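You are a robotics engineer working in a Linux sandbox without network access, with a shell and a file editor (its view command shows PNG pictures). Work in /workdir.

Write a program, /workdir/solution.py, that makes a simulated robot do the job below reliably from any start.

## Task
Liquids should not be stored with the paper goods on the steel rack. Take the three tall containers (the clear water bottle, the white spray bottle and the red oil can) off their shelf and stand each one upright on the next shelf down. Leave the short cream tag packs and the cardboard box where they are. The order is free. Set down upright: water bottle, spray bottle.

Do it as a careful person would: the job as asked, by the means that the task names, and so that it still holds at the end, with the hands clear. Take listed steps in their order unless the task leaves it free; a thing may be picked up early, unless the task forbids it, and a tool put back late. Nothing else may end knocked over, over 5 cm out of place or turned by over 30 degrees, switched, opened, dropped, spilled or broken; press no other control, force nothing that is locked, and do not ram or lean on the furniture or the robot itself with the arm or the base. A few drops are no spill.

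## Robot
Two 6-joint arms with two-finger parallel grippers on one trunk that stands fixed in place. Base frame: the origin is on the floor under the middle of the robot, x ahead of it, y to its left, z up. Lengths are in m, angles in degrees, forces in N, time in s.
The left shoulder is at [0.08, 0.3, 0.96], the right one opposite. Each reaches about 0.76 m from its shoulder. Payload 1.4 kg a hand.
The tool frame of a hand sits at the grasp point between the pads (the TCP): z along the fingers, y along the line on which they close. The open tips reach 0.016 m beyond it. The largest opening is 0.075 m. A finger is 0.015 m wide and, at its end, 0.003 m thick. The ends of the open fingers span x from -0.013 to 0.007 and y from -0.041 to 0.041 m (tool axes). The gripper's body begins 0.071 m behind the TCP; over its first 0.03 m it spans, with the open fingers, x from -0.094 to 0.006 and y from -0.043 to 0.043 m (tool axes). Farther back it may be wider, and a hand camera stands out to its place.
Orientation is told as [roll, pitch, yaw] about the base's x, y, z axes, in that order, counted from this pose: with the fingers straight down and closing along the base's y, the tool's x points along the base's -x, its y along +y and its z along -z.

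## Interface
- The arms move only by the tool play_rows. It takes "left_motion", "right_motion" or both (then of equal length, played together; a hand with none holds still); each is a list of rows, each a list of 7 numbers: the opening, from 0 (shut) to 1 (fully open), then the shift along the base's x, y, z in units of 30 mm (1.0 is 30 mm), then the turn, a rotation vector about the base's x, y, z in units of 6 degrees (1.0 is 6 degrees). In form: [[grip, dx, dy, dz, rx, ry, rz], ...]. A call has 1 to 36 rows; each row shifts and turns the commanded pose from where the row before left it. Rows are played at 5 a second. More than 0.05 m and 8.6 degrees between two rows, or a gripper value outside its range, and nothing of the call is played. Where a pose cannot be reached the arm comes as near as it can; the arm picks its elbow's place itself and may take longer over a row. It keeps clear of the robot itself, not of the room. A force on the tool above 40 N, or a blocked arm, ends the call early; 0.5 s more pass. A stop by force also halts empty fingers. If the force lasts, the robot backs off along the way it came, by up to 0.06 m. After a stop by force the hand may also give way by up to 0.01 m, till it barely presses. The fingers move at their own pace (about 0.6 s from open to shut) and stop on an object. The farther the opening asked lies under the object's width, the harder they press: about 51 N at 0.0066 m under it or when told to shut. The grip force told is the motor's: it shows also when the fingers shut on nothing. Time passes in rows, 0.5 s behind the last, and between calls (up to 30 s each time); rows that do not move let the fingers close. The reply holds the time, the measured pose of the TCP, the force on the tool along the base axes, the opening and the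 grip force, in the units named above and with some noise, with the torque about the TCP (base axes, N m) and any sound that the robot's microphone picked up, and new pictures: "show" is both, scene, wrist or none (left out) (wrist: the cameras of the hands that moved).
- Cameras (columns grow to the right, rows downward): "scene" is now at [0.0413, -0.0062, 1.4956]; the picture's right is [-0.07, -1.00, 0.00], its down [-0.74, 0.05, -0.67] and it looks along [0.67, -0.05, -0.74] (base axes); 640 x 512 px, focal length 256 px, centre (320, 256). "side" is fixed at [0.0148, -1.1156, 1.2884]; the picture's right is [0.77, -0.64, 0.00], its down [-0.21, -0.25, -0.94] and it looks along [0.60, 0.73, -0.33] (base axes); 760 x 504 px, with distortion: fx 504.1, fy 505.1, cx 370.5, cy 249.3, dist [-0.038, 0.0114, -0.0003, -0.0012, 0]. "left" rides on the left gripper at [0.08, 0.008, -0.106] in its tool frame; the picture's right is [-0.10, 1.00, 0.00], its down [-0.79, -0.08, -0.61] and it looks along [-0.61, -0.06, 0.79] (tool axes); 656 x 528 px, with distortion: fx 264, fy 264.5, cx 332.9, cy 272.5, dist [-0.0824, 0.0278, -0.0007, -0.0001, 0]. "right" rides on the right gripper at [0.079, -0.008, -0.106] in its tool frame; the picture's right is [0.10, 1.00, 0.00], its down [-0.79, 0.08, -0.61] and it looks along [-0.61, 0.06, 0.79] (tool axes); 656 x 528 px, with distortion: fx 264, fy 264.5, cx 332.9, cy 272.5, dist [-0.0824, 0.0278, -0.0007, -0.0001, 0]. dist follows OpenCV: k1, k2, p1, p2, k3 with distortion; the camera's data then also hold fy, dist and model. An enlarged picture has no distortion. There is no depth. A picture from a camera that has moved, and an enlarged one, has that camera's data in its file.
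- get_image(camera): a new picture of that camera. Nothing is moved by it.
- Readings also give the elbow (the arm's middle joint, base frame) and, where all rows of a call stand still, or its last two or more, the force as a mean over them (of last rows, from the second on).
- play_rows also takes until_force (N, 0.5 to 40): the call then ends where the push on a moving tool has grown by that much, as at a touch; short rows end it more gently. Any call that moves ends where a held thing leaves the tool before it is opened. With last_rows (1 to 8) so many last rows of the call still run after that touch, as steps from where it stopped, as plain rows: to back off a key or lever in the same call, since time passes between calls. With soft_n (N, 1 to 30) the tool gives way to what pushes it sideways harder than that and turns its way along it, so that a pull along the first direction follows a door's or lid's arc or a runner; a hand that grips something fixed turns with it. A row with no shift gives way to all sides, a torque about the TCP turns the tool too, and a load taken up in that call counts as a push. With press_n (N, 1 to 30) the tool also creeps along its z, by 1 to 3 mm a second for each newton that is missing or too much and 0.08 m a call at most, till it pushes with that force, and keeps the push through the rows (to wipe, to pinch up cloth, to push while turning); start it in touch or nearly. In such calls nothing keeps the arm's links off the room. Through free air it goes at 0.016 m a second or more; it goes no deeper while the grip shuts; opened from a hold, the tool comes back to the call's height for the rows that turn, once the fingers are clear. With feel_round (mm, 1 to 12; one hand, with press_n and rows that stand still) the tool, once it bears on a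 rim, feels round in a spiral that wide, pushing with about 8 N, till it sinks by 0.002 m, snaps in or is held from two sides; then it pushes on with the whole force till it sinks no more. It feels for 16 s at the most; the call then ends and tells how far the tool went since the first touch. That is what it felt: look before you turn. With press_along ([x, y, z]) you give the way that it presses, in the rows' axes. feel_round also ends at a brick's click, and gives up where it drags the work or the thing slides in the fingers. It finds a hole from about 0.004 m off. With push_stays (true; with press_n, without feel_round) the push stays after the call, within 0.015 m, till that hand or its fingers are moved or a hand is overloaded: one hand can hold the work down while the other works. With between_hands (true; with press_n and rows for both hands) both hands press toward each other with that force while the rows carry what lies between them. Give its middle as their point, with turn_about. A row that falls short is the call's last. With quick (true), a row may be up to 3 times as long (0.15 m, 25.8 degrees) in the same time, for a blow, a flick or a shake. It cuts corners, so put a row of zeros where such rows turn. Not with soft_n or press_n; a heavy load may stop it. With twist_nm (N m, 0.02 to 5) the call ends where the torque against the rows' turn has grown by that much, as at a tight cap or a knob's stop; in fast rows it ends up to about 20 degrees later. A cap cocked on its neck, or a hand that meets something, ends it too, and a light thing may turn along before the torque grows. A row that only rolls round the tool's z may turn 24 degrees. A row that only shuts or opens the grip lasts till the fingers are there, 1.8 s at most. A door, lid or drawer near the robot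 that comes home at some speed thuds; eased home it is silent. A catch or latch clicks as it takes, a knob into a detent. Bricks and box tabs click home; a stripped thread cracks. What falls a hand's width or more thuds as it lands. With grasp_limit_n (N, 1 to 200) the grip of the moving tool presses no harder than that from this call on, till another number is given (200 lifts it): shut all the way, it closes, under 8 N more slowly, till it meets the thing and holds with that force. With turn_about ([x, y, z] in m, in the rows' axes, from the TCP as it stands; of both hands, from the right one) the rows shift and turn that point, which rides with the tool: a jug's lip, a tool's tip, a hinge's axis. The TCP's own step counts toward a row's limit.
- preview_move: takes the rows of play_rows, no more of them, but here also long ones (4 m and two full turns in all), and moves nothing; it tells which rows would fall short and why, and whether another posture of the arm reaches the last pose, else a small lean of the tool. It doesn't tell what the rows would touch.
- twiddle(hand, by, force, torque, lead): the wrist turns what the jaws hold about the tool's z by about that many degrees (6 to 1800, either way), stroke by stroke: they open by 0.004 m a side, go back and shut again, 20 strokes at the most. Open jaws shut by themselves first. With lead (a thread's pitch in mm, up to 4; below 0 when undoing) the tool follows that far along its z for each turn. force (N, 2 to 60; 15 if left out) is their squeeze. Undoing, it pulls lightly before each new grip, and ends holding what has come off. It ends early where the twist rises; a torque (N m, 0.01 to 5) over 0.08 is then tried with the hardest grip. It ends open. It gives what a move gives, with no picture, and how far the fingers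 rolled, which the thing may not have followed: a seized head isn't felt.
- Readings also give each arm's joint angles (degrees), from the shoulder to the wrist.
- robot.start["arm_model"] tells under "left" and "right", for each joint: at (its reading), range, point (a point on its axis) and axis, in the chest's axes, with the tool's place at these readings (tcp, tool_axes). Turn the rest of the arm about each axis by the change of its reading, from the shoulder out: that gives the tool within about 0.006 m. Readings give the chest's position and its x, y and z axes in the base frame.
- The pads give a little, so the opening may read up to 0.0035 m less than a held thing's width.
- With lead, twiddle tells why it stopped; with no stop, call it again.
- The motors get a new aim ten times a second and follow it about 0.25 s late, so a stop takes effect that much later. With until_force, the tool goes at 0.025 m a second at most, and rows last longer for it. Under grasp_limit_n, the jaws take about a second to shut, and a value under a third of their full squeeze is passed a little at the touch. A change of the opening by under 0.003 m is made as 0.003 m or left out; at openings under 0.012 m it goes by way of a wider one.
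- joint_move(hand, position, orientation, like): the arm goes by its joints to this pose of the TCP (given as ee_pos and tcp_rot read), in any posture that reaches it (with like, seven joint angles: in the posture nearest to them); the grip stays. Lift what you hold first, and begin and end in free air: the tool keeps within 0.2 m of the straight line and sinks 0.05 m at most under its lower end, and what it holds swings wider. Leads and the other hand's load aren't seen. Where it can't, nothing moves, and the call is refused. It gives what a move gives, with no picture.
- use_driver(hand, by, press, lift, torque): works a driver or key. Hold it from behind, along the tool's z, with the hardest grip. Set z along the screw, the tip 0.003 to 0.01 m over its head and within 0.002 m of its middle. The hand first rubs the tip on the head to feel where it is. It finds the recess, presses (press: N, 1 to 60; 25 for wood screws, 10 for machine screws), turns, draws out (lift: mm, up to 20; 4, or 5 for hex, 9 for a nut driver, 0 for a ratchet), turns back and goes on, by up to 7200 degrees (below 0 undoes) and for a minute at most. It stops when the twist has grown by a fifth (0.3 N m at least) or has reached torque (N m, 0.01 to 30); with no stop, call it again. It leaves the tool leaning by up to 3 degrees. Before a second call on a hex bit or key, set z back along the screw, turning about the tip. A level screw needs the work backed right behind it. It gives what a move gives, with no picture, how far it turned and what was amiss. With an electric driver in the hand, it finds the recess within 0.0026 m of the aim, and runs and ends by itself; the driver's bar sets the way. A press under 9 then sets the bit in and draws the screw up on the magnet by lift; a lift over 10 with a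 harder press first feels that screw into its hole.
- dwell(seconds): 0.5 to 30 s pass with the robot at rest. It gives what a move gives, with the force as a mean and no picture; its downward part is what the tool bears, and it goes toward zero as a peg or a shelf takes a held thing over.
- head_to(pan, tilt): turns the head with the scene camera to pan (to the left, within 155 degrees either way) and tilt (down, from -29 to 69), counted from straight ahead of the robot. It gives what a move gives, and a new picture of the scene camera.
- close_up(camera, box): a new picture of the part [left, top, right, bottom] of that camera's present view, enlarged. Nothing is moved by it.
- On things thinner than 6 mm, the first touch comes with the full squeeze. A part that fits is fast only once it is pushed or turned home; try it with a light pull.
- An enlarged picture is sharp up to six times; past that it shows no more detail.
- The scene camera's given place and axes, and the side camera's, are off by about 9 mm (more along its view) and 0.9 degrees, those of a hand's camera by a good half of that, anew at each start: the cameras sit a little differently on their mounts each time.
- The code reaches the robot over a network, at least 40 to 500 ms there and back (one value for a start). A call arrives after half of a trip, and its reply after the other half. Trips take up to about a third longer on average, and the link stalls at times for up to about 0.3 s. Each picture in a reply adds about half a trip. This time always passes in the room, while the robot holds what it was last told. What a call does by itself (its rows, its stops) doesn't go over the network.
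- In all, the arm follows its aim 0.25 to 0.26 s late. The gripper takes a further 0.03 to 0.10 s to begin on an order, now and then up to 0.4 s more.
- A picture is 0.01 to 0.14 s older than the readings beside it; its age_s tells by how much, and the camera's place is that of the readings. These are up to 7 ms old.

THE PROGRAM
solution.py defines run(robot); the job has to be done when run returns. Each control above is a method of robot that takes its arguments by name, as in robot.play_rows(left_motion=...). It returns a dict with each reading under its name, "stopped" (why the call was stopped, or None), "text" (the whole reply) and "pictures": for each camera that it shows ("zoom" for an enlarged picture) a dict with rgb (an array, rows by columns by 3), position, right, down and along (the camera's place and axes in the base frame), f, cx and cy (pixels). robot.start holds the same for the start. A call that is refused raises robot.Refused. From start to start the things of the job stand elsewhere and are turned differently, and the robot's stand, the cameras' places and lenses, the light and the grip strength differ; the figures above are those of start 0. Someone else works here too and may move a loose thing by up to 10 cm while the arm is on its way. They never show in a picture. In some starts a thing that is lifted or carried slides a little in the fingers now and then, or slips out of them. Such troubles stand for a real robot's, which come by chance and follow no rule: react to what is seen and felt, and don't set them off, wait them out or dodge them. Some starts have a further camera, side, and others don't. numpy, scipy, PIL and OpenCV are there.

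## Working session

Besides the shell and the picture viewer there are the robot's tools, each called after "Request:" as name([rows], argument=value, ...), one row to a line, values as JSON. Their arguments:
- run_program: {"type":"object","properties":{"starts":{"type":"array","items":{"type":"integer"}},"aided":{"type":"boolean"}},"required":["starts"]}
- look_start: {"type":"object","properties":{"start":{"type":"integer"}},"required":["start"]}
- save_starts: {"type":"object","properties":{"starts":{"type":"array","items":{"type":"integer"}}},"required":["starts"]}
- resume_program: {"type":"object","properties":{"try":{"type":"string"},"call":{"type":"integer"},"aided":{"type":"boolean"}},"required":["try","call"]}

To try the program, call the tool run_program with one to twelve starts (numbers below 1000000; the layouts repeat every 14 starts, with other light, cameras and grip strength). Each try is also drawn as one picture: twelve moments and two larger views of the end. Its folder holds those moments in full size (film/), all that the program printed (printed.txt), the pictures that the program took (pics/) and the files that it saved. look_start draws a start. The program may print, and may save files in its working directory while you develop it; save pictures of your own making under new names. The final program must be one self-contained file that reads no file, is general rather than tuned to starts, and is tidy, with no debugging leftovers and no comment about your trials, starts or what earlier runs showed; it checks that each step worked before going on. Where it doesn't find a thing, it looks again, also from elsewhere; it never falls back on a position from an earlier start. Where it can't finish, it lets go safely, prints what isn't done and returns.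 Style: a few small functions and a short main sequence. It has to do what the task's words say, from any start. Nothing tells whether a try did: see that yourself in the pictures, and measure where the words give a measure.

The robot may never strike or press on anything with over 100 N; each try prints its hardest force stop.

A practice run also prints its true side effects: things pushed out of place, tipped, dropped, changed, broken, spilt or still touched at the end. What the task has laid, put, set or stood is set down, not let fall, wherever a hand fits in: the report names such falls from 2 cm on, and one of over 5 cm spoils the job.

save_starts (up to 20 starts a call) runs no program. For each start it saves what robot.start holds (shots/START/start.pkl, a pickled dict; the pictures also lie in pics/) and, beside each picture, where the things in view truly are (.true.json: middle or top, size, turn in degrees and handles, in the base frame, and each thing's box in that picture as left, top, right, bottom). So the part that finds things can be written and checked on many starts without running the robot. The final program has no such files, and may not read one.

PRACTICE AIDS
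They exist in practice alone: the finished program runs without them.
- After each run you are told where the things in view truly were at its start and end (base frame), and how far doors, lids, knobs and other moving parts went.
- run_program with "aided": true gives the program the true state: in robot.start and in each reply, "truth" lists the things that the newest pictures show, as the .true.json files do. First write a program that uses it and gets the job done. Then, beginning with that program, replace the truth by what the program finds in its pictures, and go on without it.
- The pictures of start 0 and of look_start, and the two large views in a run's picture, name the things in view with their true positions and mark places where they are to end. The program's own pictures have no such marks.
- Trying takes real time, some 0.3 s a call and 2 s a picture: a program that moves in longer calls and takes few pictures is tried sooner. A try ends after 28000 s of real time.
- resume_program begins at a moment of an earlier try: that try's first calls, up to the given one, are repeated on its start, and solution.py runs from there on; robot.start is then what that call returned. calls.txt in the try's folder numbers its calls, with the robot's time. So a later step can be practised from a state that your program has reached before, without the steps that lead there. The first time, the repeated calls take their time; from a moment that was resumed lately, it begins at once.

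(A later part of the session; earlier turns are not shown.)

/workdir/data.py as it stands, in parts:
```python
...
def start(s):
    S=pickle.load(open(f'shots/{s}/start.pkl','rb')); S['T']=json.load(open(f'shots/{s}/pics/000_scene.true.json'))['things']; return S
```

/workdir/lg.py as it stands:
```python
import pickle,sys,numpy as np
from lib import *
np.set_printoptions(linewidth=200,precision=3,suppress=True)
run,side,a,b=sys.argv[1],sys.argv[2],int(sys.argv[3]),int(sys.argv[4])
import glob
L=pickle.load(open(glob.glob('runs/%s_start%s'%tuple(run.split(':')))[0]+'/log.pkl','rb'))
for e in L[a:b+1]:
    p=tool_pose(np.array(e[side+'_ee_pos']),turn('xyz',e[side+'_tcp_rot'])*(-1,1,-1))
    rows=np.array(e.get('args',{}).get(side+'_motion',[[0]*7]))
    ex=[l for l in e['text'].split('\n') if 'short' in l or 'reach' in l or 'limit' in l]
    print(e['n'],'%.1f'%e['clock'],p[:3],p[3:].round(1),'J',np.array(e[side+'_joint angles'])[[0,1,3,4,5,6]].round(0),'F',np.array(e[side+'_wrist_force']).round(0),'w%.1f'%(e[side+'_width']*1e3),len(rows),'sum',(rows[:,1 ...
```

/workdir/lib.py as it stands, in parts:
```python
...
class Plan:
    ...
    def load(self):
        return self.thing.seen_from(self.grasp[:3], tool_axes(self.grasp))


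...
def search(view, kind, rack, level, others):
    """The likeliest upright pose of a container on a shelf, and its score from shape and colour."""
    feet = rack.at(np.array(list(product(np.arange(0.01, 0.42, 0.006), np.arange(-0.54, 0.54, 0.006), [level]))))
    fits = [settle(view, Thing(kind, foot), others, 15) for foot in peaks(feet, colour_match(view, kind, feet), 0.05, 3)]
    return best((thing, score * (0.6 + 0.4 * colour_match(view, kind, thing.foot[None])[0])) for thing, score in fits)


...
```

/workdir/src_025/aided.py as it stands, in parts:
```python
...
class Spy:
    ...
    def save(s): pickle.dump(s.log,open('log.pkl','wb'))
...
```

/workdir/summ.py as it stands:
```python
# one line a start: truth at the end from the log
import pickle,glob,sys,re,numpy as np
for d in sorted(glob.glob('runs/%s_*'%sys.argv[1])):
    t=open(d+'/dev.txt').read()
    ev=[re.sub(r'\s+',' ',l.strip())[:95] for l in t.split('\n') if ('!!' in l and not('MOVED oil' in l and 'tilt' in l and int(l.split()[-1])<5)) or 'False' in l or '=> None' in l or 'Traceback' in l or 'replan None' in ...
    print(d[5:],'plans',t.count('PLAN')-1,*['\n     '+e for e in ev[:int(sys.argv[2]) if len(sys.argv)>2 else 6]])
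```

Request:
run_program(starts=[127,139,138,126,132,123], aided=true)

```text
start 127: the program ran to its end; ended at 236 s after 75 calls; force stops 0; side effects: none; picture: runs/026_start127/film.png
truly, at the start (base frame, m): water bottle middle [0.567, 0.147, 1.054], turned 124.0 degrees; fourth rack shelf top [0.715, -0.15, 0.524], turned -90.0 degrees; spray bottle middle [0.709, 0.107, 1.083], turned 29.0 degrees; oil can middle [0.592, -0.082, 1.041], turned -77.0 degrees; small tag pack middle [0.697, 0.265, 0.966], turned -3.0 degrees; extra large tag pack middle [0.697, -0.245, 0.966], turned 3.0 degrees; small tag pack middle [0.697, 0.35, 0.966], turned -4.0 degrees; lid middle [0.567, 0.147, 1.158], turned 124.0 degrees
truly, at the end (base frame, m): water bottle middle [0.619, 0.278, 0.63], turned 146.0 degrees; fourth rack shelf top [0.715, -0.15, 0.524], turned -90.0 degrees; spray bottle middle [0.67, 0.05, 0.659], turned 24.0 degrees; oil can middle [0.611, -0.164, 0.617], turned -101.0 degrees; small tag pack middle [0.697, 0.265, 0.966], turned -3.0 degrees; small tag pack middle [0.697, 0.35, 0.966], turned -4.0 degrees; extra large tag pack middle [0.697, -0.245, 0.966], turned 3.0 degrees; lid middle [0.619, 0.278, 0.734], turned 146.0 degrees; packing carton middle [0.677, -0.532, 1.008], turned -90.0 degrees
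truly, parts that move: spray bottle trigger turns from 0 (shut) to 20 (open) degrees: -0 at the start, -0 to -0 on the way, -0 at the end
water bottle: stands on the lower shelf
spray bottle: stands on the lower shelf
oil can: stands on the lower shelf

start 139: the program ran to its end; ended at 256 s after 84 calls; force stops 0; side effects: none; picture: runs/026_start139/film.png
truly, at the start (base frame, m): water bottle middle [0.694, 0.124, 1.054], turned 90.0 degrees; fourth rack shelf top [0.715, -0.15, 0.524], turned -90.0 degrees; spray bottle middle [0.595, 0.061, 1.083], turned 77.0 degrees; oil can middle [0.712, -0.122, 1.041], turned -154.0 degrees; small tag pack middle [0.63, 0.265, 0.966], turned -3.0 degrees; small tag pack middle [0.63, 0.35, 0.966], turned -4.0 degrees; extra large tag pack middle [0.63, -0.245, 0.966], turned 3.0 degrees
truly, at the end (base frame, m): water bottle middle [0.621, 0.292, 0.63], turned 123.0 degrees; fourth rack shelf top [0.715, -0.15, 0.524], turned -90.0 degrees; spray bottle middle [0.629, 0.093, 0.659], turned 100.0 degrees; oil can middle [0.646, -0.155, 0.617], turned -138.0 degrees; small tag pack middle [0.63, 0.35, 0.966], turned -4.0 degrees; small tag pack middle [0.63, 0.265, 0.966], turned -3.0 degrees; extra large tag pack middle [0.63, -0.245, 0.966], turned 3.0 degrees; lid middle [0.621, 0.292, 0.734], turned 123.0 degrees; packing carton middle [0.677, -0.532, 1.008], turned -90.0 degrees
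truly, parts that move: spray bottle trigger turns from 0 (shut) to 20 (open) degrees: -0 at the start, -0 to -0 on the way, -0 at the end; cardboard box left flap turns from -90 (shut) to 60 (open) degrees: 7 at the start, 7 to 7 on the way, 7 at the end; cardboard box front flap turns from -90 (shut) to 60 (open) degrees: 6 at the start, 6 to 6 on the way, 6 at the end
water bottle: stands on the lower shelf
spray bottle: stands on the lower shelf
oil can: stands on the lower shelf

start 138: the program ran to its end; ended at 225 s after 70 calls; force stops 0; side effects: none; picture: runs/026_start138/film.png
truly, at the start (base frame, m): water bottle middle [0.548, 0.212, 1.054], turned 163.0 degrees; fourth rack shelf top [0.715, -0.1, 0.524], turned -90.0 degrees; spray bottle middle [0.577, 0.041, 1.083], turned 10.0 degrees; oil can middle [0.603, -0.083, 1.041], turned -158.0 degrees; small tag pack middle [0.624, 0.315, 0.966], turned -3.0 degrees; small tag pack middle [0.624, 0.4, 0.966], turned -4.0 degrees; extra large tag pack middle [0.624, -0.195, 0.966], turned 3.0 degrees; lid middle [0.548, 0.212, 1.158], turned 163.0 degrees; packing carton middle [0.677, -0.482, 1.008], turned -90.0 degrees; hand brush middle [0.59, -0.4, 0.563], turned -90.0 degrees
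truly, at the end (base frame, m): water bottle middle [0.617, 0.293, 0.63], turned -154.0 degrees; fourth rack shelf top [0.715, -0.1, 0.524], turned -90.0 degrees; spray bottle middle [0.616, 0.026, 0.659], turned -15.0 degrees; oil can middle [0.579, -0.141, 0.617], turned -39.0 degrees; small tag pack middle [0.624, 0.315, 0.966], turned -3.0 degrees; extra large tag pack middle [0.622, -0.213, 0.966], turned 25.0 degrees; small tag pack middle [0.624, 0.4, 0.966], turned -4.0 degrees; packing carton middle [0.677, -0.482, 1.008], turned -90.0 degrees; lid middle [0.617, 0.293, 0.734], turned -154.0 degrees
truly, parts that move: spray bottle trigger turns from 0 (shut) to 20 (open) degrees: -0 at the start, -0 to -0 on the way, -0 at the end
water bottle: stands on the lower shelf
spray bottle: stands on the lower shelf
oil can: stands on the lower shelf

start 126: the program ran to its end; ended at 187 s after 57 calls; force stops 0; side effects: none; picture: runs/026_start126/film.png
truly, at the start (base frame, m): water bottle middle [0.72, 0.18, 1.054], turned 107.0 degrees; fourth rack shelf top [0.715, -0.15, 0.524], turned -90.0 degrees; spray bottle middle [0.652, 0.025, 1.083], turned 9.0 degrees; oil can middle [0.626, -0.12, 1.041], turned 0.0 degrees; small tag pack middle [0.626, 0.265, 0.966], turned -3.0 degrees; small tag pack middle [0.626, 0.35, 0.966], turned -4.0 degrees; extra large tag pack middle [0.626, -0.245, 0.966], turned 3.0 degrees
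truly, at the end (base frame, m): water bottle middle [0.609, 0.267, 0.63], turned 141.0 degrees; fourth rack shelf top [0.715, -0.15, 0.524], turned -90.0 degrees; spray bottle middle [0.646, 0.009, 0.659], turned 16.0 degrees; oil can middle [0.662, -0.137, 0.617], turned -6.0 degrees; small tag pack middle [0.626, 0.35, 0.966], turned -4.0 degrees; small tag pack middle [0.626, 0.265, 0.966], turned -3.0 degrees; extra large tag pack middle [0.626, -0.245, 0.966], turned 3.0 degrees; lid middle [0.609, 0.267, 0.734], turned 141.0 degrees; packing carton middle [0.677, -0.532, 1.008], turned -90.0 degrees
truly, parts that move: spray bottle trigger turns from 0 (shut) to 20 (open) degrees: -0 at the start, -0 to -0 on the way, -0 at the end
water bottle: stands on the lower shelf
spray bottle: stands on the lower shelf
oil can: stands on the lower shelf

start 132: the program ran to its end; ended at 183 s after 57 calls; force stops 0; side effects: none; picture: runs/026_start132/film.png
truly, at the start (base frame, m): water bottle middle [0.694, 0.177, 1.054], turned 109.0 degrees; fourth rack shelf top [0.715, -0.15, 0.524], turned -90.0 degrees; spray bottle middle [0.567, 0.109, 1.083], turned 148.0 degrees; oil can middle [0.605, -0.053, 1.041], turned -17.0 degrees; small tag pack middle [0.58, 0.345, 0.966], turned -3.0 degrees; small tag pack middle [0.58, 0.43, 0.966], turned -4.0 degrees; extra large tag pack middle [0.58, -0.165, 0.966], turned 3.0 degrees
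truly, at the end (base frame, m): water bottle middle [0.624, 0.293, 0.63], turned 129.0 degrees; fourth rack shelf top [0.715, -0.15, 0.524], turned -90.0 degrees; spray bottle middle [0.611, -0.031, 0.659], turned 172.0 degrees; oil can middle [0.595, -0.144, 0.617], turned -8.0 degrees; small tag pack middle [0.58, 0.345, 0.966], turned -3.0 degrees; small tag pack middle [0.58, 0.43, 0.966], turned -4.0 degrees; extra large tag pack middle [0.58, -0.165, 0.966], turned 3.0 degrees; packing carton middle [0.677, -0.532, 1.008], turned -90.0 degrees; lid middle [0.624, 0.293, 0.734], turned 129.0 degrees; masking tape middle [0.576, 0.342, 1.384], turned -76.0 degrees
truly, parts that move: spray bottle trigger turns from 0 (shut) to 20 (open) degrees: -0 at the start, -0 to -0 on the way, -0 at the end
water bottle: stands on the lower shelf
spray bottle: stands on the lower shelf
oil can: stands on the lower shelf

start 123: the program ran to its end; ended at 278 s after 74 calls; force stops 0; side effects: none; picture: runs/026_start123/film.png
truly, at the start (base frame, m): water bottle middle [0.707, 0.054, 1.054], turned -80.0 degrees; fourth rack shelf top [0.715, -0.2, 0.524], turned -90.0 degrees; spray bottle middle [0.64, -0.118, 1.083], turned -16.0 degrees; oil can middle [0.625, -0.253, 1.041], turned 13.0 degrees; small tag pack middle [0.58, 0.228, 0.966], turned -4.0 degrees; extra large tag pack middle [0.58, -0.367, 0.966], turned 3.0 degrees; small tag pack middle [0.58, 0.143, 0.966], turned -3.0 degrees
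truly, at the end (base frame, m): water bottle middle [0.653, 0.274, 0.63], turned -30.0 degrees; fourth rack shelf top [0.715, -0.2, 0.524], turned -90.0 degrees; spray bottle middle [0.662, -0.061, 0.659], turned -10.0 degrees; oil can middle [0.701, -0.245, 0.617], turned 112.0 degrees; hand brush middle [0.59, -0.5, 0.563], turned -90.0 degrees; extra large tag pack middle [0.58, -0.367, 0.966], turned 3.0 degrees; small tag pack middle [0.58, 0.228, 0.966], turned -4.0 degrees; spray bottle trigger middle [0.626, -0.055, 0.749], turned to -0.0 degrees (shut 0.0, open 20.0); small tag pack middle [0.58, 0.143, 0.966], turned -3.0 degrees; dustpan middle [0.77, -0.55, 0.556], turned -90.0 degrees; extra large tag pack middle [0.8, -0.372, 0.966], turned -90.0 degrees; large tag pack middle [0.8, -0.272, 0.966], turned -90.0 degrees; large tag pack middle [0.8, -0.152, 0.966], turned -90.0 degrees; packing carton middle [0.677, -0.582, 1.008], turned -90.0 degrees; cardboard box left flap middle [0.68, -0.331, 0.273], turned to 7.0 degrees (shut -90.0, open 60.0); masking tape middle [0.576, 0.292, 1.384], turned -76.0 degrees
truly, parts that move: spray bottle trigger turns from 0 (shut) to 20 (open) degrees: -0 at the start, -0 to -0 on the way, -0 at the end; cardboard box left flap turns from -90 (shut) to 60 (open) degrees: 7 at the start, 7 to 7 on the way, 7 at the end; cardboard box front flap turns from -90 (shut) to 60 (open) degrees: 6 at the start, 6 to 6 on the way, 6 at the end
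water bottle: stands on the lower shelf
spray bottle: stands on the lower shelf
oil can: stands on the lower shelf
```

```bash
cd /workdir && python3 summ.py 026 12; grep -h still runs/026_*/dev.txt; for s in 127 138 139 123; do echo == $s; awk '/^PLAN oil/{p=1} /^PLAN [ws]/{p=0} p' runs/026_start$s/dev.txt | grep -v 'still\|zoom\|look' | cut -c1-140; done
```

```text
026_start123 plans 4 
     close_in False [-119 11 25 0 -3 -1] bias [ 14 2 7 -0 3 0] 
     => None 
     !! 57 stopped in row 15 (right hand): the held thing left the tool; the commanded 
     => None 
     !! 69 row 5 (row 5: joint 2 at its end (1 is at the shoulder); short by 0.01 m and 1.0 degrees) 
     !! TRAVEL failed
026_start126 plans 3
026_start127 plans 4 
     !! 15 stopped in row 9 (left hand): the held thing left the tool; the commanded p 
     => None
026_start132 plans 3 
     !! 46 MOVED oil can [0.605, -0.053, 1.041] [0.619, -0.055, 1.041] -17.0 -12.0 tilt 9
026_start138 plans 4 
     close_in False [ -6 7 1 0 -0 0] bias [ 21 -23 -6 2 0 -2] 
     => None 
     !! 58 MOVED oil can [0.623, -0.1, 1.041] [0.617, -0.122, 1.041] -143.0 -133.0 tilt 12 
     !! 58 NEW extra large tag pack [0.622, -0.213, 0.966]
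026_start139 plans 5 
     close_in False [ 0 -1 -3 -0 1 0] bias [ 2 15 -21 -3 8 1] 
     => None 
     close_in False [ -0 0 12 -0 -1 -0] bias [ 6 11 -25 -3 9 1] 
     => None
  still 10 spray bottle in view 1.00 sc 0.76 shifted 0.43 0.62 0.04 0.14 0.40 0.35
  still 11 water bottle in view 0.19 sc 0.64 shifted 0.12 0.14 0.00 0.20 0.05 -0.01
  still 12 oil can      in view 1.00 sc 0.76 shifted 0.28 0.76 0.24 0.19 0.10 0.11
  still 20 spray bottle in view 1.00 sc 0.76 shifted 0.44 0.63 0.08 0.14 0.41 0.35
  still 21 water bottle in view 0.25 sc 0.67 shifted 0.38 0.24 -0.07 0.11 0.11 0.01
  still 22 oil can      in view 1.00 sc 0.77 shifted 0.47 0.76 0.23 0.18 0.09 0.08
  still 38 spray bottle in view 0.61 sc 0.66 shifted 0.41 0.42 -0.11 0.07 0.34 0.20
  still 39 oil can      in view 1.00 sc 0.76 shifted 0.59 0.75 0.24 0.19 0.10 0.10
  still 54 oil can      in view 0.33 sc 0.70 shifted 0.29 0.41 0.43 0.35 0.19 0.30
  still 64 oil can      in view 1.00 sc 0.83 shifted 0.83 0.57 0.19 0.21 -0.02 0.16
  still 10 water bottle in view 0.07 sc 0.67 shifted 0.14 0.19 0.00 0.05 0.06 0.11
  still 11 spray bottle in view 1.00 sc 0.78 shifted 0.53 0.58 0.04 0.11 0.33 0.36
  still 12 oil can      in view 1.00 sc 0.72 shifted 0.26 0.63 0.08 0.00 0.18 0.18
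  still 28 spray bottle in view 0.50 sc 0.69 shifted 0.43 0.35 0.07 0.05 0.30 0.29
  still 29 oil can      in view 0.82 sc 0.67 shifted 0.23 0.26 0.07 0.02 0.14 0.11
  still 44 oil can      in view 1.00 sc 0.73 shifted 0.27 0.61 0.04 -0.02 0.22 0.14
  still 10 spray bottle in view 1.00 sc 0.67 shifted 0.40 0.45 -0.01 0.06 0.24 0.22
  still 11 oil can      in view 1.00 sc 0.81 shifted 0.36 0.76 0.41 0.81 0.19 0.18
  still 12 water bottle in view 0.47 sc 0.80 shifted 0.47 0.34 -0.05 -0.00 0.27 0.29
  still 28 oil can      in view 1.00 sc 0.81 shifted 0.36 0.75 0.41 0.20 0.18 0.18
  still 29 spray bottle in view 0.91 sc 0.66 shifted 0.38 0.43 -0.00 0.61 0.24 0.21
  still 30 water bottle in view 0.54 sc 0.71 shifted 0.30 0.35 0.02 0.05 0.25 0.00
  still 46 spray bottle in view 1.00 sc 0.68 shifted 0.38 0.43 0.66 0.43 0.25 0.23
  still 47 oil can      in view 0.64 sc 0.71 shifted 0.40 0.48 0.38 0.23 0.18 0.23
  still 62 spray bottle in view 0.56 sc 0.56 shifted 0.27 0.20 -0.00 0.06 0.19 0.07
  still 10 spray bottle in view 0.85 sc 0.68 shifted 0.68 0.68 0.07 0.68 0.25 0.15
  still 11 oil can      in view 1.00 sc 0.75 shifted 0.26 0.68 0.03 0.15 0.18 0.22
  still 12 water bottle in view 0.55 sc 0.84 shifted 0.34 0.41 0.01 0.12 0.25 0.42
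  still 28 water bottle in view 0.54 sc 0.76 shifted 0.39 0.43 -0.07 -0.03 0.28 0.31
  still 29 oil can      in view 1.00 sc 0.76 shifted 0.28 0.69 0.03 0.12 0.16 0.23
  still 44 oil can      in view 1.00 sc 0.74 shifted 0.23 0.65 0.02 0.09 0.18 0.21
  still 10 water bottle in view 0.61 sc 0.72 shifted 0.33 0.51 -0.02 -0.03 0.25 0.25
  still 11 spray bottle in view 1.00 sc 0.77 shifted 0.53 0.60 0.06 0.77 0.38 0.33
  still 12 oil can      in view 1.00 sc 0.78 shifted 0.30 0.36 0.29 0.26 0.22 0.36
  still 28 spray bottle in view 0.58 sc 0.73 shifted 0.45 0.41 0.20 0.05 0.28 0.15
  still 29 oil can      in view 0.74 sc 0.75 shifted 0.38 0.40 0.25 0.20 0.29 0.43
  still 44 oil can      in view 0.54 sc 0.59 shifted 0.43 0.44 0.05 0.19 0.40 0.44
  still 55 oil can      in view 0.72 sc 0.57 shifted 0.31 0.30 0.27 0.22 0.17 0.31
  still 10 spray bottle in view 0.80 sc 0.69 shifted 0.68 0.37 0.16 0.03 0.16 0.18
  still 11 oil can      in view 1.00 sc 0.79 shifted 0.33 0.54 0.22 0.33 0.21 0.34
  still 12 water bottle in view 0.45 sc 0.76 shifted 0.38 0.41 -0.10 0.06 0.24 0.35
  still 29 water bottle in view 0.55 sc 0.60 shifted 0.29 0.29 0.02 -0.10 0.27 0.26
  still 30 oil can      in view 1.00 sc 0.80 shifted 0.33 0.49 0.23 0.32 0.13 0.34
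  still 39 water bottle in view 0.25 sc 0.81 shifted 0.47 0.26 0.04 -0.11 0.19 -0.02
  still 40 oil can      in view 1.00 sc 0.80 shifted 0.34 0.45 0.24 0.32 0.15 0.34
  still 52 water bottle in view 0.63 sc 0.76 shifted 0.36 0.40 -0.00 0.78 0.15 0.25
  still 53 oil can      in view 1.00 sc 0.80 shifted 0.34 0.55 0.23 0.32 0.12 0.35
  still 70 oil can      in view 0.76 sc 0.83 shifted 0.43 0.58 0.24 0.39 0.18 0.41
== 127
PLAN oil can left (-0.062, 0.18) [  0.587  -0.036   1.128   9.033   2.    -84.   ] cost 2.4 end [  0.604  -0.119 -15.      2.   ] 5.4s
   46 realign  sc 0.79 d [  3  -5  -2  -0  -2   2] lean 2 err [  0   5   5   0   0   0] w75.0 T [ 17   6  -2] y4 t0
   47 realign  sc 0.77 d [  3   5  -2  -0   0  -0] lean 0 err [ -5  -4   2   0  -0  -1] w75.0 T [  7  15  -2] y2 t0
   48 realign  sc 0.68 d [ -5   3   1  -1  -1  -4] lean 1 err [  0  -1  -1  -0  -0   0] w75.0 T [  4  12   1] y-3 t0
  close_in True [  1  -5  -1  -0  -0   0] bias [  1 -11  -2   2   0   6]
  replan 1.0 [  0.603  -0.124 -15.      1.925]
   50 carry    sc 0.74 d [ -2  -1   2  -4   0  -2] lean 4 err [  5  -1 -10   0   1   1] w8.1 T [ -8   9   4] y-0 t3
   51 stand_up sc 0.71 d [  2   0  -0   0   1   1] lean 1 err [  6  -5   8  -0  -1   0] w7.8 T [ -3   5   1] y0 t0
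   54 let_go   sc 0.75 d [ -1   0  -1  -0  -0  -1] lean 1 err [  4  -2   1   0  -0   1] w75.0 T [ -2   5   1] y0 t0
   55 let_go   sc 0.81 d [ -2  -6   2  -0  -1   0] lean 1 err [ -2   5 -18  -0   2   1] w75.0 T [ -4  -0   4] y1 t0
   56 let_go   sc 0.78 d [  6  -4  -1   1  -0   4] lean 0 err [  1  -0   2   0  -0  -0] w75.0 T [  2  -2   2] y4 t0
  => [ 0.608 -0.191  0.524]
== 138
PLAN oil can right (-0.062, 0.18) [  0.639  -0.067   1.128 -27.724   2.     96.   ] cost 4.0 end [ 0.572 -0.062 60.     2.   ] 5.2s
   43 realign  sc 0.83 d [ -5   0   7  -1  -2   1] lean 2 err [ -1  -4   1   0   0  -1] w74.9 T [  1  -2   7] y2 t0
   44 realign  sc 0.87 d [  0   0  -1   0  -1   2] lean 1 err [ -1   2   1  -0  -0   0] w74.9 T [  4   1  -1] y2 t0
   45 realign  sc 0.81 d [ 10  -3  -1   1   1   6] lean 1 err [ -0   3   4   0  -1   1] w74.9 T [  2   4  -1] y-10 t0
   !! 46 MOVED oil can [0.605, -0.084, 1.041] [0.609, -0.087, 1.041] -142.0 -142.0 tilt 0
   46 realign  sc 0.83 d [ 11  -7  -0   1   1   4] lean 2 err [ -2   1   1   0   0   0] w74.9 T [ -4   6  -0] y-12 t0
   !! 47 MOVED oil can [0.609, -0.087, 1.041] [0.617, -0.095, 1.041] -142.0 -143.0 tilt 0
   47 realign  sc 0.81 d [ 11  -4  -2   1  -0   3] lean 1 err [  1  -0  -2  -0   0  -0] w74.9 T [ -6  12  -2] y-12 t0
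   !! 48 MOVED oil can [0.617, -0.095, 1.041] [0.623, -0.1, 1.041] -143.0 -143.0 tilt 0
   48 realign  sc 0.83 d [  9  -4  -1   0  -1   1] lean 1 err [ -1   1   1   0  -0   0] w74.9 T [-13  16  -1] y-13 t0
  close_in False [ -6   7   1   0  -0   0] bias [ 21 -23  -6   2   0  -2]
  => None
PLAN oil can right (-0.062, 0.18) [  0.653  -0.077   1.128 -34.665   2.     96.   ] cost 4.8 end [ 0.551 -0.075 60.     2.   ] 5.0s
   54 realign  sc 0.81 d [-30   5   2  -0  -0  -1] lean 0 err [ -0  -3   3   0  -0  -1] w74.9 T [-21  20   2] y-0 t0
   55 realign  sc 0.78 d [  4  -4  -1   1   1   2] lean 1 err [ -2   3   2  -1  -0   1] w74.9 T [  1  -2  -1] y3 t0
   56 realign  sc 0.84 d [  3  -1  -3   2   2   2] lean 3 err [  0   0   3  -0  -0   1] w74.9 T [  1   6  -3] y3 t0
   57 realign  sc 0.82 d [  3  -4  -3   3   2   3] lean 3 err [  1  -1  -1   0   0  -0] w74.9 T [  1   5  -2] y4 t0
  close_in True [  2   1  -1   0   0  -0] bias [ -1 -11  -6   2   1  -2]
  replan 1.6 [ 0.549 -0.102 60.     2.14 ]
   !! 58 MOVED oil can [0.623, -0.1, 1.041] [0.617, -0.122, 1.041] -143.0 -133.0 tilt 12
   !! 58 NEW extra large tag pack [0.622, -0.213, 0.966]
   59 carry    sc 0.52 d [  1   6   4 -11   2   1] lean 9 err [  3   1  -3  -0   1   1] w8.4 T [ 10  -3   5] y-8 t11
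   59 carry    sc 0.88 d [ 14   0  16 -11   6   3] lean 10 err [  3   1  -3  -0   1   1] w8.4 T [ 18  -4   8] y-6 t11
   60 stand_up sc 0.84 d [  0  -1  -1   0  -0  -0] lean 12 err [  9   0  11   0  -1  -1] w8.4 T [ 19  -3   7] y-6 t13
   63 let_go   sc 0.86 d [-13 -29  -3  12  -5  -2] lean 1 err [  1   0  -4   0   0   0] w74.6 T [  5  13   0] y-7 t0
   64 let_go   sc 0.80 d [  2  -5   1   0   1   3] lean 1 err [ -1   2  -7  -0   0   1] w74.6 T [  9  10   1] y-5 t0
   65 let_go   sc 0.79 d [  1  -3  -1   0  -0   2] lean 1 err [  0  -0   2   0  -0  -1] w74.6 T [ 11  11   0] y-3 t0
  => [ 0.61  -0.146  0.524]
PLAN None 0.0s
== 139
PLAN oil can right (0.003, 0.105) [ 0.699 -0.145  1.053 14.522 20.     0.   ] cost 6.8 end [ 0.631 -0.153 45.    20.   ] 2.9s
   69 realign  sc 0.71 d [  2  14   6  -0  -1   3] lean 1 err [ -2  -3   4  -0   0  -0] w75.0 T [ 14   4   6] y4 t0
   70 realign  sc 0.73 d [ -2  -1  -1   0  -1   1] lean 1 err [  1   1   4  -0  -1   0] w75.0 T [ 12 -12  -1] y2 t0
   71 realign  sc 0.71 d [ -2  -4   0   0  -0   0] lean 0 err [ -1   3   0   0  -0  -0] w75.0 T [ 11 -15   0] y1 t0
   72 realign  sc 0.71 d [  1   0  -0   0  -0  -0] lean 0 err [ -1   1  -1   0   0   0] w75.0 T [ 12 -10  -0] y0 t0
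  close_in True [ -1   0  -0   0   0   0] bias [ -7   8  -4  -0   2  -4]
  replan 0.9 [ 0.629 -0.182 30.    20.075]
   74 carry    sc 0.77 d [ -2  -0   0   0  -0   2] lean 1 err [  4  -2  -7  -0   1   0] w39.0 T [ 11  -9   3] y2 t1
   75 stand_up sc 0.72 d [  1   0  -1  -0  -0  -2] lean 0 err [  4   1   4   0   0   0] w39.0 T [ 12  -7  -3] y0 t0
   78 let_go   sc 0.71 d [ -0   0   0  -0   0   0] lean 0 err [  2  -0  -0   0   0  -0] w75.0 T [ 11  -7  -3] y1 t0
   79 let_go   sc 0.73 d [ -1   0   1  -0  -1  -0] lean 1 err [ -6  -0 -13  -0   2   1] w75.0 T [ 11  -7  -2] y0 t0
   80 let_go   sc 0.75 d [  3   1  -0  -0   1   0] lean 0 err [  1  -0   2   0  -0  -0] w75.0 T [ 12  -5  -2] y0 t0
  => [ 0.639 -0.177  0.524]
PLAN None 0.0s
== 123
PLAN oil can right (-0.062, 0.18) [  0.577  -0.263   1.128 -43.483   2.     84.   ] cost 7.6 end [ 0.601 -0.206 60.     2.   ] 3.0s
   53 realign  sc 0.79 d [ 28  24 -19  -2   2  -2] lean 3 err [  0  -1   3  -0  -0  -0] w75.0 T [ 14  -6 -19] y-3 t0
   54 realign  sc 0.75 d [ -3  -5  -2  -0   0   0] lean 0 err [ -3   1  -1  -0  -0   0] w75.0 T [-18  -5  -2] y-1 t0
   55 realign  sc 0.75 d [ -4  -1   0   1   0   3] lean 1 err [  0   1  -0   0   0  -0] w75.0 T [-14   1   0] y3 t0
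  close_in True [  3   2   0   0   0  -0] bias [ 30  -1 -13  -1   2  -2]
  replan 5.7 [ 0.598 -0.203 60.     2.154]
   !! 57 stopped in row 15 (right hand): the held thing left the tool; the commanded
  => None
PLAN oil can right (-0.062, 0.18) [  0.485  -0.291   1.128 -14.577   2.     84.   ] cost 8.0 end [ 0.614 -0.198 45.     2.   ] 2.6s
   63 realign  sc 0.82 d [  2   8  -5   1   2  -2] lean 2 err [ -3  -0  -2   1  -0  -1] w74.8 T [-15  13  -5] y-3 t0
   64 realign  sc 0.77 d [ -0  -6   2   1   1   2] lean 1 err [ -2   1  -7  -0   0  -0] w74.8 T [-18  -3   2] y0 t0
   65 realign  sc 0.81 d [ -3  -2   1   1  -0   2] lean 1 err [ -0   0   1  -0   0   0] w74.8 T [-17   2   1] y1 t0
  close_in True [  1   2   2  -0   0   0] bias [ 30   1 -16  -2   3  -0]
  replan 4.2 [ 0.689 -0.264 30.     2.293]
   !! 66 MOVED oil can [0.513, -0.256, 1.041] [0.517, -0.25, 1.041] 71.0 71.0 tilt 2
   67 carry    sc 0.85 d [  0  17  -8  -3  -0   2] lean 3 err [  3  -1   4   0  -1   0] w6.5 T [-19   7   7] y-2 t6
   68 stand_up sc 0.85 d [ -3  -1   1   1  -1   1] lean 3 err [-15   0 -41   1   5   3] w6.5 T [-68  12 -51] y0 t9
   !! 69  row 5 (row 5: joint 2 at its end (1 is at the shoulder); short by 0.01 m and 1.0 degrees)
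   69 stand_up sc 0.84 d [  1   0   1   1   2  -1] lean 4 err [  0   0   0   0   0   0] w6.7 T [ -9   4  13] y-1 t6
   72 let_go   sc 0.80 d [ 10 -15  -8   5   3  -5] lean 4 err [-18   4 -48   1   6   3] w74.5 T [-17   9   2] y-1 t0
   73 let_go   sc 0.17 d [-18  22   8  -4  -4   3] lean 3 err [  3   4  14   0  -1  -1] w74.5 T [-26  15   9] y2 t0
   74 let_go   sc 0.83 d [ -5   8  11  -0  -1  -2] lean 3 err [ -6   2 -18   1   2   2] w74.5 T [-22  14  13] y-3 t0
  => [ 0.669 -0.208  0.524]
  !! TRAVEL failed
```

```bash
cd /workdir && python3 lg.py 026:123 right 65 76 | cut -c1-330; python3 - <<'E'
import pickle,numpy as np
L=pickle.load(open('runs/026_start123/log.pkl','rb'))
for n in list(range(55,59))+list(range(66,76)):
    print(n,L[n]['pics'],[(t['centre'],t['yaw'],t.get('tilt')) for t in L[n].get('truth',[]) if t['name']=='oil can'],L[n]['right_elbow'])
print(L[0].keys())
E
python3 - <<'E'
import pickle
S=pickle.load(open('/workdir/shots/0/start.pkl','rb'))
for j in S['arm_model']['right']['joints'] if isinstance(S['arm_model']['right'],dict) and 'joints' in S['arm_model']['right'] else [S['arm_model']['right']]: print(j)
E
grep -v 'still\|zoom' runs/026_start127/dev.txt | head -20 | cut -c1-150;  grep -v 'still\|zoom' runs/026_start139/dev.txt | sed -n 14,34p | cut -c1-150; grep -v 'still\|zoom' runs/026_start123/dev.txt | head -8 | cut -c1-150
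```

```text
65 245.7 [ 0.517 -0.287  1.113] [-16.3   5.7  83.9] J [  3. -10. 132. -26. 110.  86.] F [-4. -0. -1.] w74.8 8 sum [ 50. -21.   6.]  []
66 251.2 [ 0.517 -0.288  1.111] [-16.1   6.1  83.2] J [  3. -10. 132. -26. 109.  85.] F [-3. -1.  1.] w8.2 5 sum [0. 0. 0.]  []
67 256.0 [ 0.4   -0.169  1.021] [44.9  4.6 84.1] J [ -4.  -4. 152. -51.  42.  79.] F [-2. -0. -3.] w6.5 20 sum [-118.  120.  -84.]  []
68 263.1 [ 0.707 -0.272  0.646] [29.1 10.3 86.6] J [-10. 117.  22. -36.  52.  78.] F [ 7. -0. -9.] w6.5 28 sum [ 324. -105. -341.]  []
69 265.5 [ 0.732 -0.279  0.711] [27.6  2.1 82.8] J [-10. 116.  17. -40.  52.  81.] F [ 1. -0.  7.] w6.7 7 sum [-15.   0. -47.]  ['right hand out of reach, approached as far as the arm can: row 5 (row 5: joint 2 at its end (1 is at the shoulder); short by 0.01 m and 1.0 degrees)']
70 267.5 [ 0.729 -0.279  0.701] [27.7  3.2 83.8] J [-10. 116.  17. -39.  52.  81.] F [ 0. -1.  6.] w6.7 3 sum [0. 0. 0.]  []
71 268.9 [ 0.722 -0.278  0.683] [27.6  4.  83.6] J [-10. 118.  17. -40.  53.  80.] F [ 2. -1. -2.] w14.9 3 sum [0. 0. 0.]  []
72 270.7 [ 0.715 -0.276  0.662] [28.3  7.9 86. ] J [-10. 118.  19. -37.  52.  80.] F [ 2. -0. -1.] w74.5 3 sum [0. 0. 0.]  []
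73 274.3 [ 0.682 -0.306  0.704] [28.5  6.5 84.7] J [-14.  95.  60. -57.  48.  79.] F [-8.  3.  7.] w74.5 9 sum [-35. -34.  28.]  []
74 277.9 [ 0.622 -0.338  0.678] [28.9  9.9 87.6] J [-19.  91.  76. -63.  43.  77.] F [ 6. -1. -7.] w74.5 8 sum [-54. -34.  -8.]  []
55 ['right'] [([0.625, -0.253, 1.041], 13.0, 0)] [0.1589, -0.2689, 1.21]
56 [] [([0.628, -0.251, 1.041], 13.0, 0)] [0.1611, -0.2691, 1.2101]
57 ['right'] [([0.513, -0.256, 1.041], 71.0, 0)] [0.0471, -0.303, 1.2221]
58 [] [([0.513, -0.256, 1.041], 71.0, 0)] [-0.0302, -0.341, 1.196]
66 [] [([0.517, -0.25, 1.041], 71.0, 2)] [0.034, -0.3009, 1.2199]
67 ['right'] [([0.363, -0.138, 0.937], 135.0, 6)] [0.06, -0.3, 1.223]
68 ['right'] [([0.711, -0.242, 0.625], 118.0, 9)] [0.3119, -0.343, 0.8411]
69 ['right'] [([0.701, -0.24, 0.622], 117.0, 6)] [0.314, -0.344, 0.846]
70 [] [([0.701, -0.24, 0.622], 117.0, 6)] [0.313, -0.3441, 0.8432]
71 [] [([0.701, -0.245, 0.617], 112.0, 0)] [0.3099, -0.3432, 0.8361]
72 ['right'] [([0.701, -0.245, 0.617], 112.0, 0)] [0.311, -0.3429, 0.8382]
73 ['right'] [([0.701, -0.245, 0.617], 112.0, 0)] [0.335, -0.3681, 0.9351]
74 ['right'] [([0.701, -0.245, 0.617], 112.0, 0)] [0.3279, -0.3939, 0.9542]
{'at': [-0.21, 7.95, 0.0, 118.36, 53.53, 90.45, -0.19], 'range': [[-148.0, 173.0], [-88.0, 118.0], [0.0, 0.0], [2.0, 175.0], [-88.0, 88.0], [2.0, 178.0], [-118.0, 118.0]], 'point': [[0.06, -0.3, -0.0409], [0.08, -0.3, 0.0], [0.08, -0.3, 0.0], [0.1165, -0.3002, 0.2615], [0.3495, -0.301, 0.1647], [0.3892, -0.3012, 0.0908], [0.3498, -0.3013, 0.0554]], 'axis': [[0.0, 0.0, 1.0], [0.0036, 1.0, 0.0], [0.0, 0.0, 0.0], [0.0036, 1.0, 0.0], [0.0036, 1.0, 0.0], [-1.0, 0.0036, -0.0028], [0.0027, -0.0078, -1.0]], 'slides': [False, False, False, False, False, False, False], 'tcp': [0.3061, -0.3023, -0.0757], 'tool_axes':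 [[-1.0, 0.0003, -0.0027], [0.0003, 1.0, -0.0078], [0.0027, -0.0078, -1.0]]}
rack 0.70 [ 0.515 -0.157  0.002]
PLAN water bottle left (0, 0.102) [ 0.574  0.162  1.05   1.335 18.     0.   ] cost 1.1 end [ 0.654  0.3   30.    18.   ] 6.7s
   11 realign  sc 0.65 d [ -5 -21   3   6   2   1] lean 7 err [ -2   3  -3  -0   1   0] w75.0 T [ -2   8   4] y0 t0
   12 realign  sc 0.66 d [  4   6  -1   1   1  -1] lean 2 err [ -2  -3   0   1  -0   0] w75.0 T [ 10  24  -1] y0 t0
   13 realign  sc 0.75 d [ -1   2  -1   1  -0   0] lean 1 err [  0   0   3  -0  -0  -0] w75.0 T [  7  19  -1] y0 t0
  close_in True [  1  -2   4  -0  -0  -0] bias [ -2 -12   5   1   2   6]
  replan 1.0 [ 0.627  0.299 45.    17.832]
   !! 15 stopped in row 9 (left hand): the held thing left the tool; the commanded p
   15 carry    sc 0.28 d [  9   0 -22  -1   2  -0] lean 3 err [  0   0   0   0   0   0] w30.2 T [ 13  11  50] y0 t1
   15 carry    sc 0.76 d [ 19  -3 -62   1   3  -1] lean 2 err [  0   0   0   0   0   0] w30.2 T [ 19  11  -0] y0 t1
   15 stand_up sc 0.77 d [  0   0  -0   0   0  -0] lean 2 err [  0   0   0   0   0   0] w30.2 T [ 18  11  -0] y0 t1
   18 let_go   sc 0.74 d [ -0  -0  -1   1   4   1] lean 2 err [ -0  -0   0   0  -0   0] w75.0 T [  4  15  -0] y0 t0
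   19 let_go   sc 0.75 d [ -1  -3   3  -0  -3   0] lean 1 err [  3  -1   2  -0  -1   0] w75.0 T [  9  10   3] y0 t0
   20 let_go   sc 0.73 d [  1  -4   2   0   1  -2] lean 1 err [ -0  -1   1  -0   0  -0] w75.0 T [  8   7   4] y0 t0
  => None
PLAN water bottle left (0, 0.116) [ 0.566  0.148  1.064 -1.969 18.     0.   ] cost 1.4 end [ 0.624  0.3   30.    18.   ] 6.3s
   29 realign  sc 0.67 d [  0  -9   3   1   0  -0] lean 1 err [ -4   3  -6   0   2   0] w75.0 T [  6   8   3] y0 t0
   30 realign  sc 0.69 d [  2   6  -2  -0  -1  -1] lean 1 err [ -2  -2   4  -0  -0  -0] w75.0 T [ 11  21  -2] y0 t0
   31 realign  sc 0.74 d [ -1   3  -1   0  -0   6] lean 0 err [ -1  -0  -1   0  -0  -0] w75.0 T [  6  18  -1] y0 t0
  close_in True [  1  -3   1   0  -0  -0] bias [ -1 -12   5   1   2   6]
   22 let_go   sc 0.87 d [  2   4   3  -0   1   0] lean 1 err [  2  -1   2  -0  -1  -0] w54.4 T [  2   5   5] y3 t0
  => [0.63  0.102 0.524]
PLAN water bottle left (0, 0.102) [ 0.711  0.117  1.05  -7.304 18.     0.   ] cost 1.0 end [ 0.633  0.3   30.    18.   ] 5.6s
   29 realign  sc 0.75 d [  5  10 -36   1   9  -0] lean 9 err [ -1   3   2  -0  -0  -0] w75.0 T [ -3   8 -34] y0 t0
   30 realign  sc 0.74 d [ -0   2   1  -0   2  -4] lean 2 err [ -0  -5   4   0  -1   0] w75.0 T [ 12  -4   2] y0 t0
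   31 realign  sc 0.31 d [ -6  -5  10   1   3  -2] lean 3 err [  0  -1  -3  -0   1   0] w75.0 T [  6  -9  11] y0 t0
  close_in False [  0  -1  -3  -0   1   0] bias [  2  15 -21  -3   8   1]
  => None
PLAN water bottle left (0, 0.116) [ 0.711  0.117  1.064 -1.272 12.     0.   ] cost 1.7 end [ 0.633  0.3   30.    12.   ] 5.7s
   39 realign  sc 0.76 d [  0   2   1   1   1  -1] lean 2 err [ -6   3  -1  -0   1   0] w75.0 T [ 14  -3   1] y0 t0
   40 realign  sc 0.73 d [  3  -3  -3  -0   0   1] lean 0 err [  3  -4   4  -0  -1  -0] w75.0 T [ 19 -11  -3] y0 t0
   41 realign  sc 0.70 d [  2  -4  -3  -0  -0  -5] lean 0 err [  1  -1  12  -0  -1  -0] w75.0 T [ 19 -11  -3] y0 t0
   42 realign  sc 0.75 d [ -2   0  -6  -0   0  -3] lean 0 err [  1  -1  -1  -0   0   0] w75.0 T [ 14  -7  -6] y0 t0
   43 realign  sc 0.73 d [ -0   0   8  -0  -1  -2] lean 1 err [ -2   0  -7  -0   1   0] w75.0 T [ 18  -7   8] y0 t0
   44 realign  sc 0.72 d [  2  -0  -4  -0   0  -2] lean 0 err [  2  -0   8  -0  -1  -0] w75.0 T [ 18  -8  -4] y0 t0
  close_in False [ -0   0  12  -0  -1  -0] bias [  6  11 -25  -3   9   1]
  => None
PLAN water bottle left (0, 0.116) [  0.711   0.117   1.064 -11.686  12.      0.   ] cost 3.3 end [ 0.633  0.3   30.    12.   ] 6.2s
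   52 realign  sc 0.74 d [ -5   3   6  -1   1   0] lean 2 err [ -7   3  -4   0   1  -0] w75.0 T [ 10  -6   6] y0 t0
   53 realign  sc 0.72 d [  3  -1  -2  -1  -0  -0] lean 1 err [  2  -4   5  -0  -1   0] w75.0 T [ 20 -10  -2] y0 t0
   54 realign  sc 0.74 d [  2  -3  -1  -0  -0  -0] lean 1 err [  1  -1   6   0  -1   0] w75.0 T [ 20 -11  -1] y0 t0
rack 0.68 [ 0.454 -0.186 -0.002]
PLAN water bottle left (0, 0.102) [ 0.695  0.053  1.05  -5.551 18.     0.   ] cost 2.7 end [ 0.604  0.27  30.    18.   ] 18.8s
   11 realign  sc 0.71 d [ 15   2   1   1   4  -1] lean 4 err [ -0   3  -1  -0   0  -0] w75.0 T [ -6   2   1] y0 t0
  close_in False [-119  11  25   0  -3  -1] bias [ 14   2   7  -0   3   0]
  => None
PLAN water bottle left (0, 0.116) [ 0.695  0.053  1.064 -0.924  7.     0.   ] cost 4.8 end [ 0.634  0.24  45.     7.   ] 19.1s
   21 realign  sc 0.72 d [ -0  -0  -0   0   0   2] lean 0 err [ -5   2  -1  -1   1  -1] w75.0 T [-13  -1  -0] y0 t0
   22 realign  sc 0.68 d [  2   3  -2  -0  -1  -1] lean 1 err [ -1  -3   4   0  -1  -0] w75.0 T [ -8   1  -2] y0 t0Traceback (most recent call last):
  File "<stdin>", line 4, in <module>
IndexError: list index out of range
```

```bash
cd /workdir && python3 - <<'E'
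import glob,re,pickle,numpy as np
rows=[]
for d in sorted(glob.glob('runs/02[456]_*')):
    L=pickle.load(open(d+'/log.pkl','rb')); side=None
    for l in open(d+'/dev.txt'):
        m=re.match(r'PLAN \w+ \w+ (\w+) ',l)
        if m: side=m[1]
        m=re.search(r'(\d+) (realign|carry|stand_up|let_go) .*sc (\S+).*err \[(.*?)\].*T \[(.*?)\]',l)
        if m:
            J=L[int(m[1])][side+'_joint angles']; e=[float(x) for x in re.findall(r'-?\d+',m[4])]; T=[float(x) for x in re.findall(r'-?\d+',m[5])]
            rows.append((d[5:],int(m[1]),m[2],J[1],J[3],e[2],T[2],float(m[3])))
for lo,hi in ((0,30),(30,40),(40,45),(45,50),(50,55),(55,60),(60,70),(70,90),(90,180)):
    for who in ('realign','stand_up','let_go'):
        r=np.array([x[5:7] for x in rows if lo<=x[4]<hi and x[2]==who])
        if len(r): print(lo,hi,who,len(r),'err z %.0f..%.0f'%(r[:,0].min(),r[:,0].max()),'T z %.0f..%.0f'%(r[:,1].min(),r[:,1].max()),end=' | ')
    print()
print([x for x in rows if x[7]<.55])
E
ls runs/026_start139/pics | grep left.png | head -20 | tr '\n' ' '; cat vf.py | head -40
```

```text
000_left.png 036_left.png 040_left.png 041_left.png 049_left.png 053_left.png 054_left.png 056_left.png 057_left.png 058_left.png 066_left.png 070_left.png 071_left.png 072_left.png 074_left.png 076_left.png 078_left.png 082_left.png 083_left.png 084_left.png # draw logged hand fits: vf.py RUN:N,N ...
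from vz import *
import sys
def load(run):
    return entries(run),pickle.load(open(f'runs/{run}/fits.pkl','rb'))
def rebuild(L,f):
    e=L[f['n']]; v=View(pic(e['files'][f['side']]),f['mount']); v.position,v.axes=f['cam']
    hid=Thing(Shape(fingers(f['width'])+PALM_IN_VIEW),f['pose'][:3],tool_axes(f['pose']))
    k=KN[f['kind']]
    return v,hid,Thing(k,f['foot'],f['axes']),Thing(k,f['gfoot'],f['gaxes'])
if __name__=='__main__':
    ims=[]
    for a in sys.argv[1:]:
        run,ns=a.split(':'); L,F=load(run)
        for f in F:
            if str(f['n']) in ns.split(',') or ns=='all':
                v,hid,t,g=rebuild(L,f); im=draw(v,[(t,[hid],(0,255,0)),(hid,[],(255,0,255))],1,.6)
                cv2.putText(im,'%s %d %.2f'%(run,f['n'],f['score']),(5,20),0,.6,(0,0,255),2); ims.append(im[:470,40:620])
    mont(ims,'v/a.png',min(3,len(ims)) if len(ims)<10 else 4,1 if len(ims)<10 else .8)Traceback (most recent call last):
  File "<stdin>", line 10, in <module>
KeyError: 'left_joint angles'
```

```bash
cd /workdir && python3 - <<'E'
import glob,re,pickle,numpy as np
rows=[]
for d in sorted(glob.glob('runs/02[456]_*')):
    L=pickle.load(open(d+'/log.pkl','rb')); side=None
    for l in open(d+'/dev.txt'):
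        m=re.match(r'PLAN \w+ \w+ (\w+) ',l)
        if m: side=m[1]
        m=re.search(r'(\d+) (realign|carry|stand_up|let_go) .*sc (\S+).*err \[(.*?)\].*T \[(.*?)\]',l)
        if m:
            J=[x[side+'_joint angles'] for x in L[:int(m[1])+1] if side+'_joint angles' in x][-1]; e=[float(x) for x in re.findall(r'-?\d+',m[4])]; T=[float(x) for x in re.findall(r'-?\d+',m[5])]
            rows.append((d[5:],int(m[1]),m[2],J[1],J[3],e[2],T[2],float(m[3])))
for lo,hi in ((0,30),(30,40),(40,45),(45,50),(50,55),(55,60),(60,70),(70,90),(90,180)):
    for who in ('realign','stand_up','let_go'):
        r=np.array([x[5:7] for x in rows if lo<=x[4]<hi and x[2]==who])
        if len(r): print(lo,hi,who,len(r),'err z %.0f..%.0f'%(r[:,0].min(),r[:,0].max()),'T z %.0f..%.0f'%(r[:,1].min(),r[:,1].max()),end=' | ')
    print()
print([x for x in rows if x[7]<.55])
E
python3 - <<'E'
from PIL import Image
ims=[Image.open('/workdir/runs/026_start139/pics/%03d_left.png'%n) for n in (36,40,41)]
W,H=ims[0].size
M=Image.new('RGB',(W*3,H))
for i,m in enumerate(ims): M.paste(m,(i%3*W,i//3*H))
M.resize((W*3*3//4,H*3//4)).save('/workdir/v/m101.png')
E
```

```text
0 30 realign 2 err z -14..1 T z -5..-2 | 0 30 stand_up 9 err z -41..39 T z -51..40 | 0 30 let_go 3 err z -48..18 T z -6..2 | 
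30 40 realign 2 err z -3..-2 T z 0..11 | 30 40 stand_up 8 err z 5..28 T z -9..12 | 30 40 let_go 8 err z -11..2 T z -7..3 | 
40 45 realign 8 err z -2..12 T z -6..-0 | 40 45 stand_up 6 err z 4..12 T z -13..5 | 40 45 let_go 9 err z -6..2 T z -12..3 | 
45 50 realign 14 err z -7..11 T z -2..8 | 45 50 stand_up 8 err z -5..11 T z -11..2 | 45 50 let_go 8 err z -16..3 T z -6..5 | 
50 55 realign 6 err z -2..3 T z -2..2 | 50 55 stand_up 5 err z 2..11 T z -6..5 | 50 55 let_go 8 err z -27..1 T z -31..3 | 
55 60 realign 16 err z -3..6 T z -2..2 | 55 60 stand_up 5 err z 3..16 T z -5..12 | 55 60 let_go 11 err z -18..14 T z -10..13 | 
60 70 realign 26 err z -1..7 T z -3..3 | 60 70 stand_up 8 err z 4..11 T z -3..2 | 60 70 let_go 19 err z -21..1 T z -4..6 | 
70 90 realign 85 err z -6..7 T z -34..23 | 70 90 stand_up 33 err z 0..19 T z -8..7 | 70 90 let_go 76 err z -24..5 T z -13..13 | 
90 180 realign 118 err z -7..7 T z -42..35 | 90 180 stand_up 6 err z 0..8 T z -8..-0 | 90 180 let_go 92 err z -19..22 T z -9..14 | 
[('024_start111', 50, 'realign', 59.6, 27.0, -14.0, -5.0, 0.42), ('025_start115', 46, 'let_go', 102.3, 54.3, -27.0, -26.0, 0.43), ('026_start123', 25, 'carry', 10.1, 97.9, -10.0, 2.0, 0.52), ('026_start123', 73, 'let_go', 95.3, 59.9, 14.0, 9.0, 0.17), ('026_start127', 15, 'carry', 7.8, 92.8, 0.0, 50.0, 0.28), ('026_start138', 59, 'carry', -19.1, 152.9, -3.0, 5.0, 0.52), ('026_start139', 31, 'realign', 54.3, 35.9, -3.0, 11.0, 0.31)]
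```

View /workdir/v/m101.png

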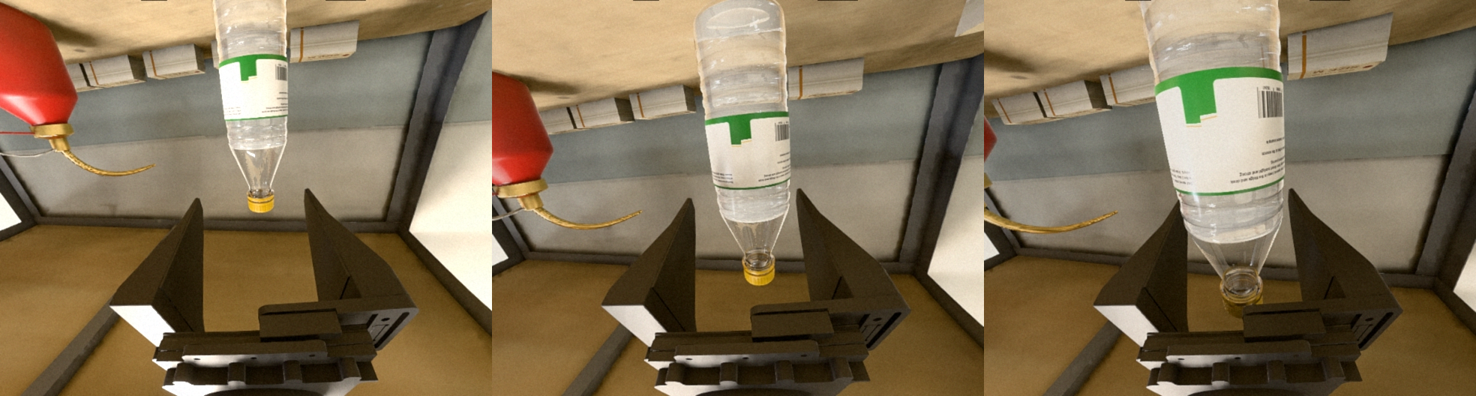

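```bash
cd /workdir && cat > solution.py <<'E'
import numpy as np
def run(robot):
    r=robot.start
    for i in range(14):
        print(r['clock'],r['right_ee_pos'],r['right_joint angles'],r['right_wrist_force'],[(t['centre'],t.get('tilt')) for t in r.get('truth',[]) if t['name']=='oil can'])
        r=robot.dwell(seconds=0.5+0.07*i)
E
sed -n 68,70p runs/026_start123/calls.txt
```

```text
68 263.1 s play_rows
69 265.5 s play_rows
70 267.5 s play_rows
```

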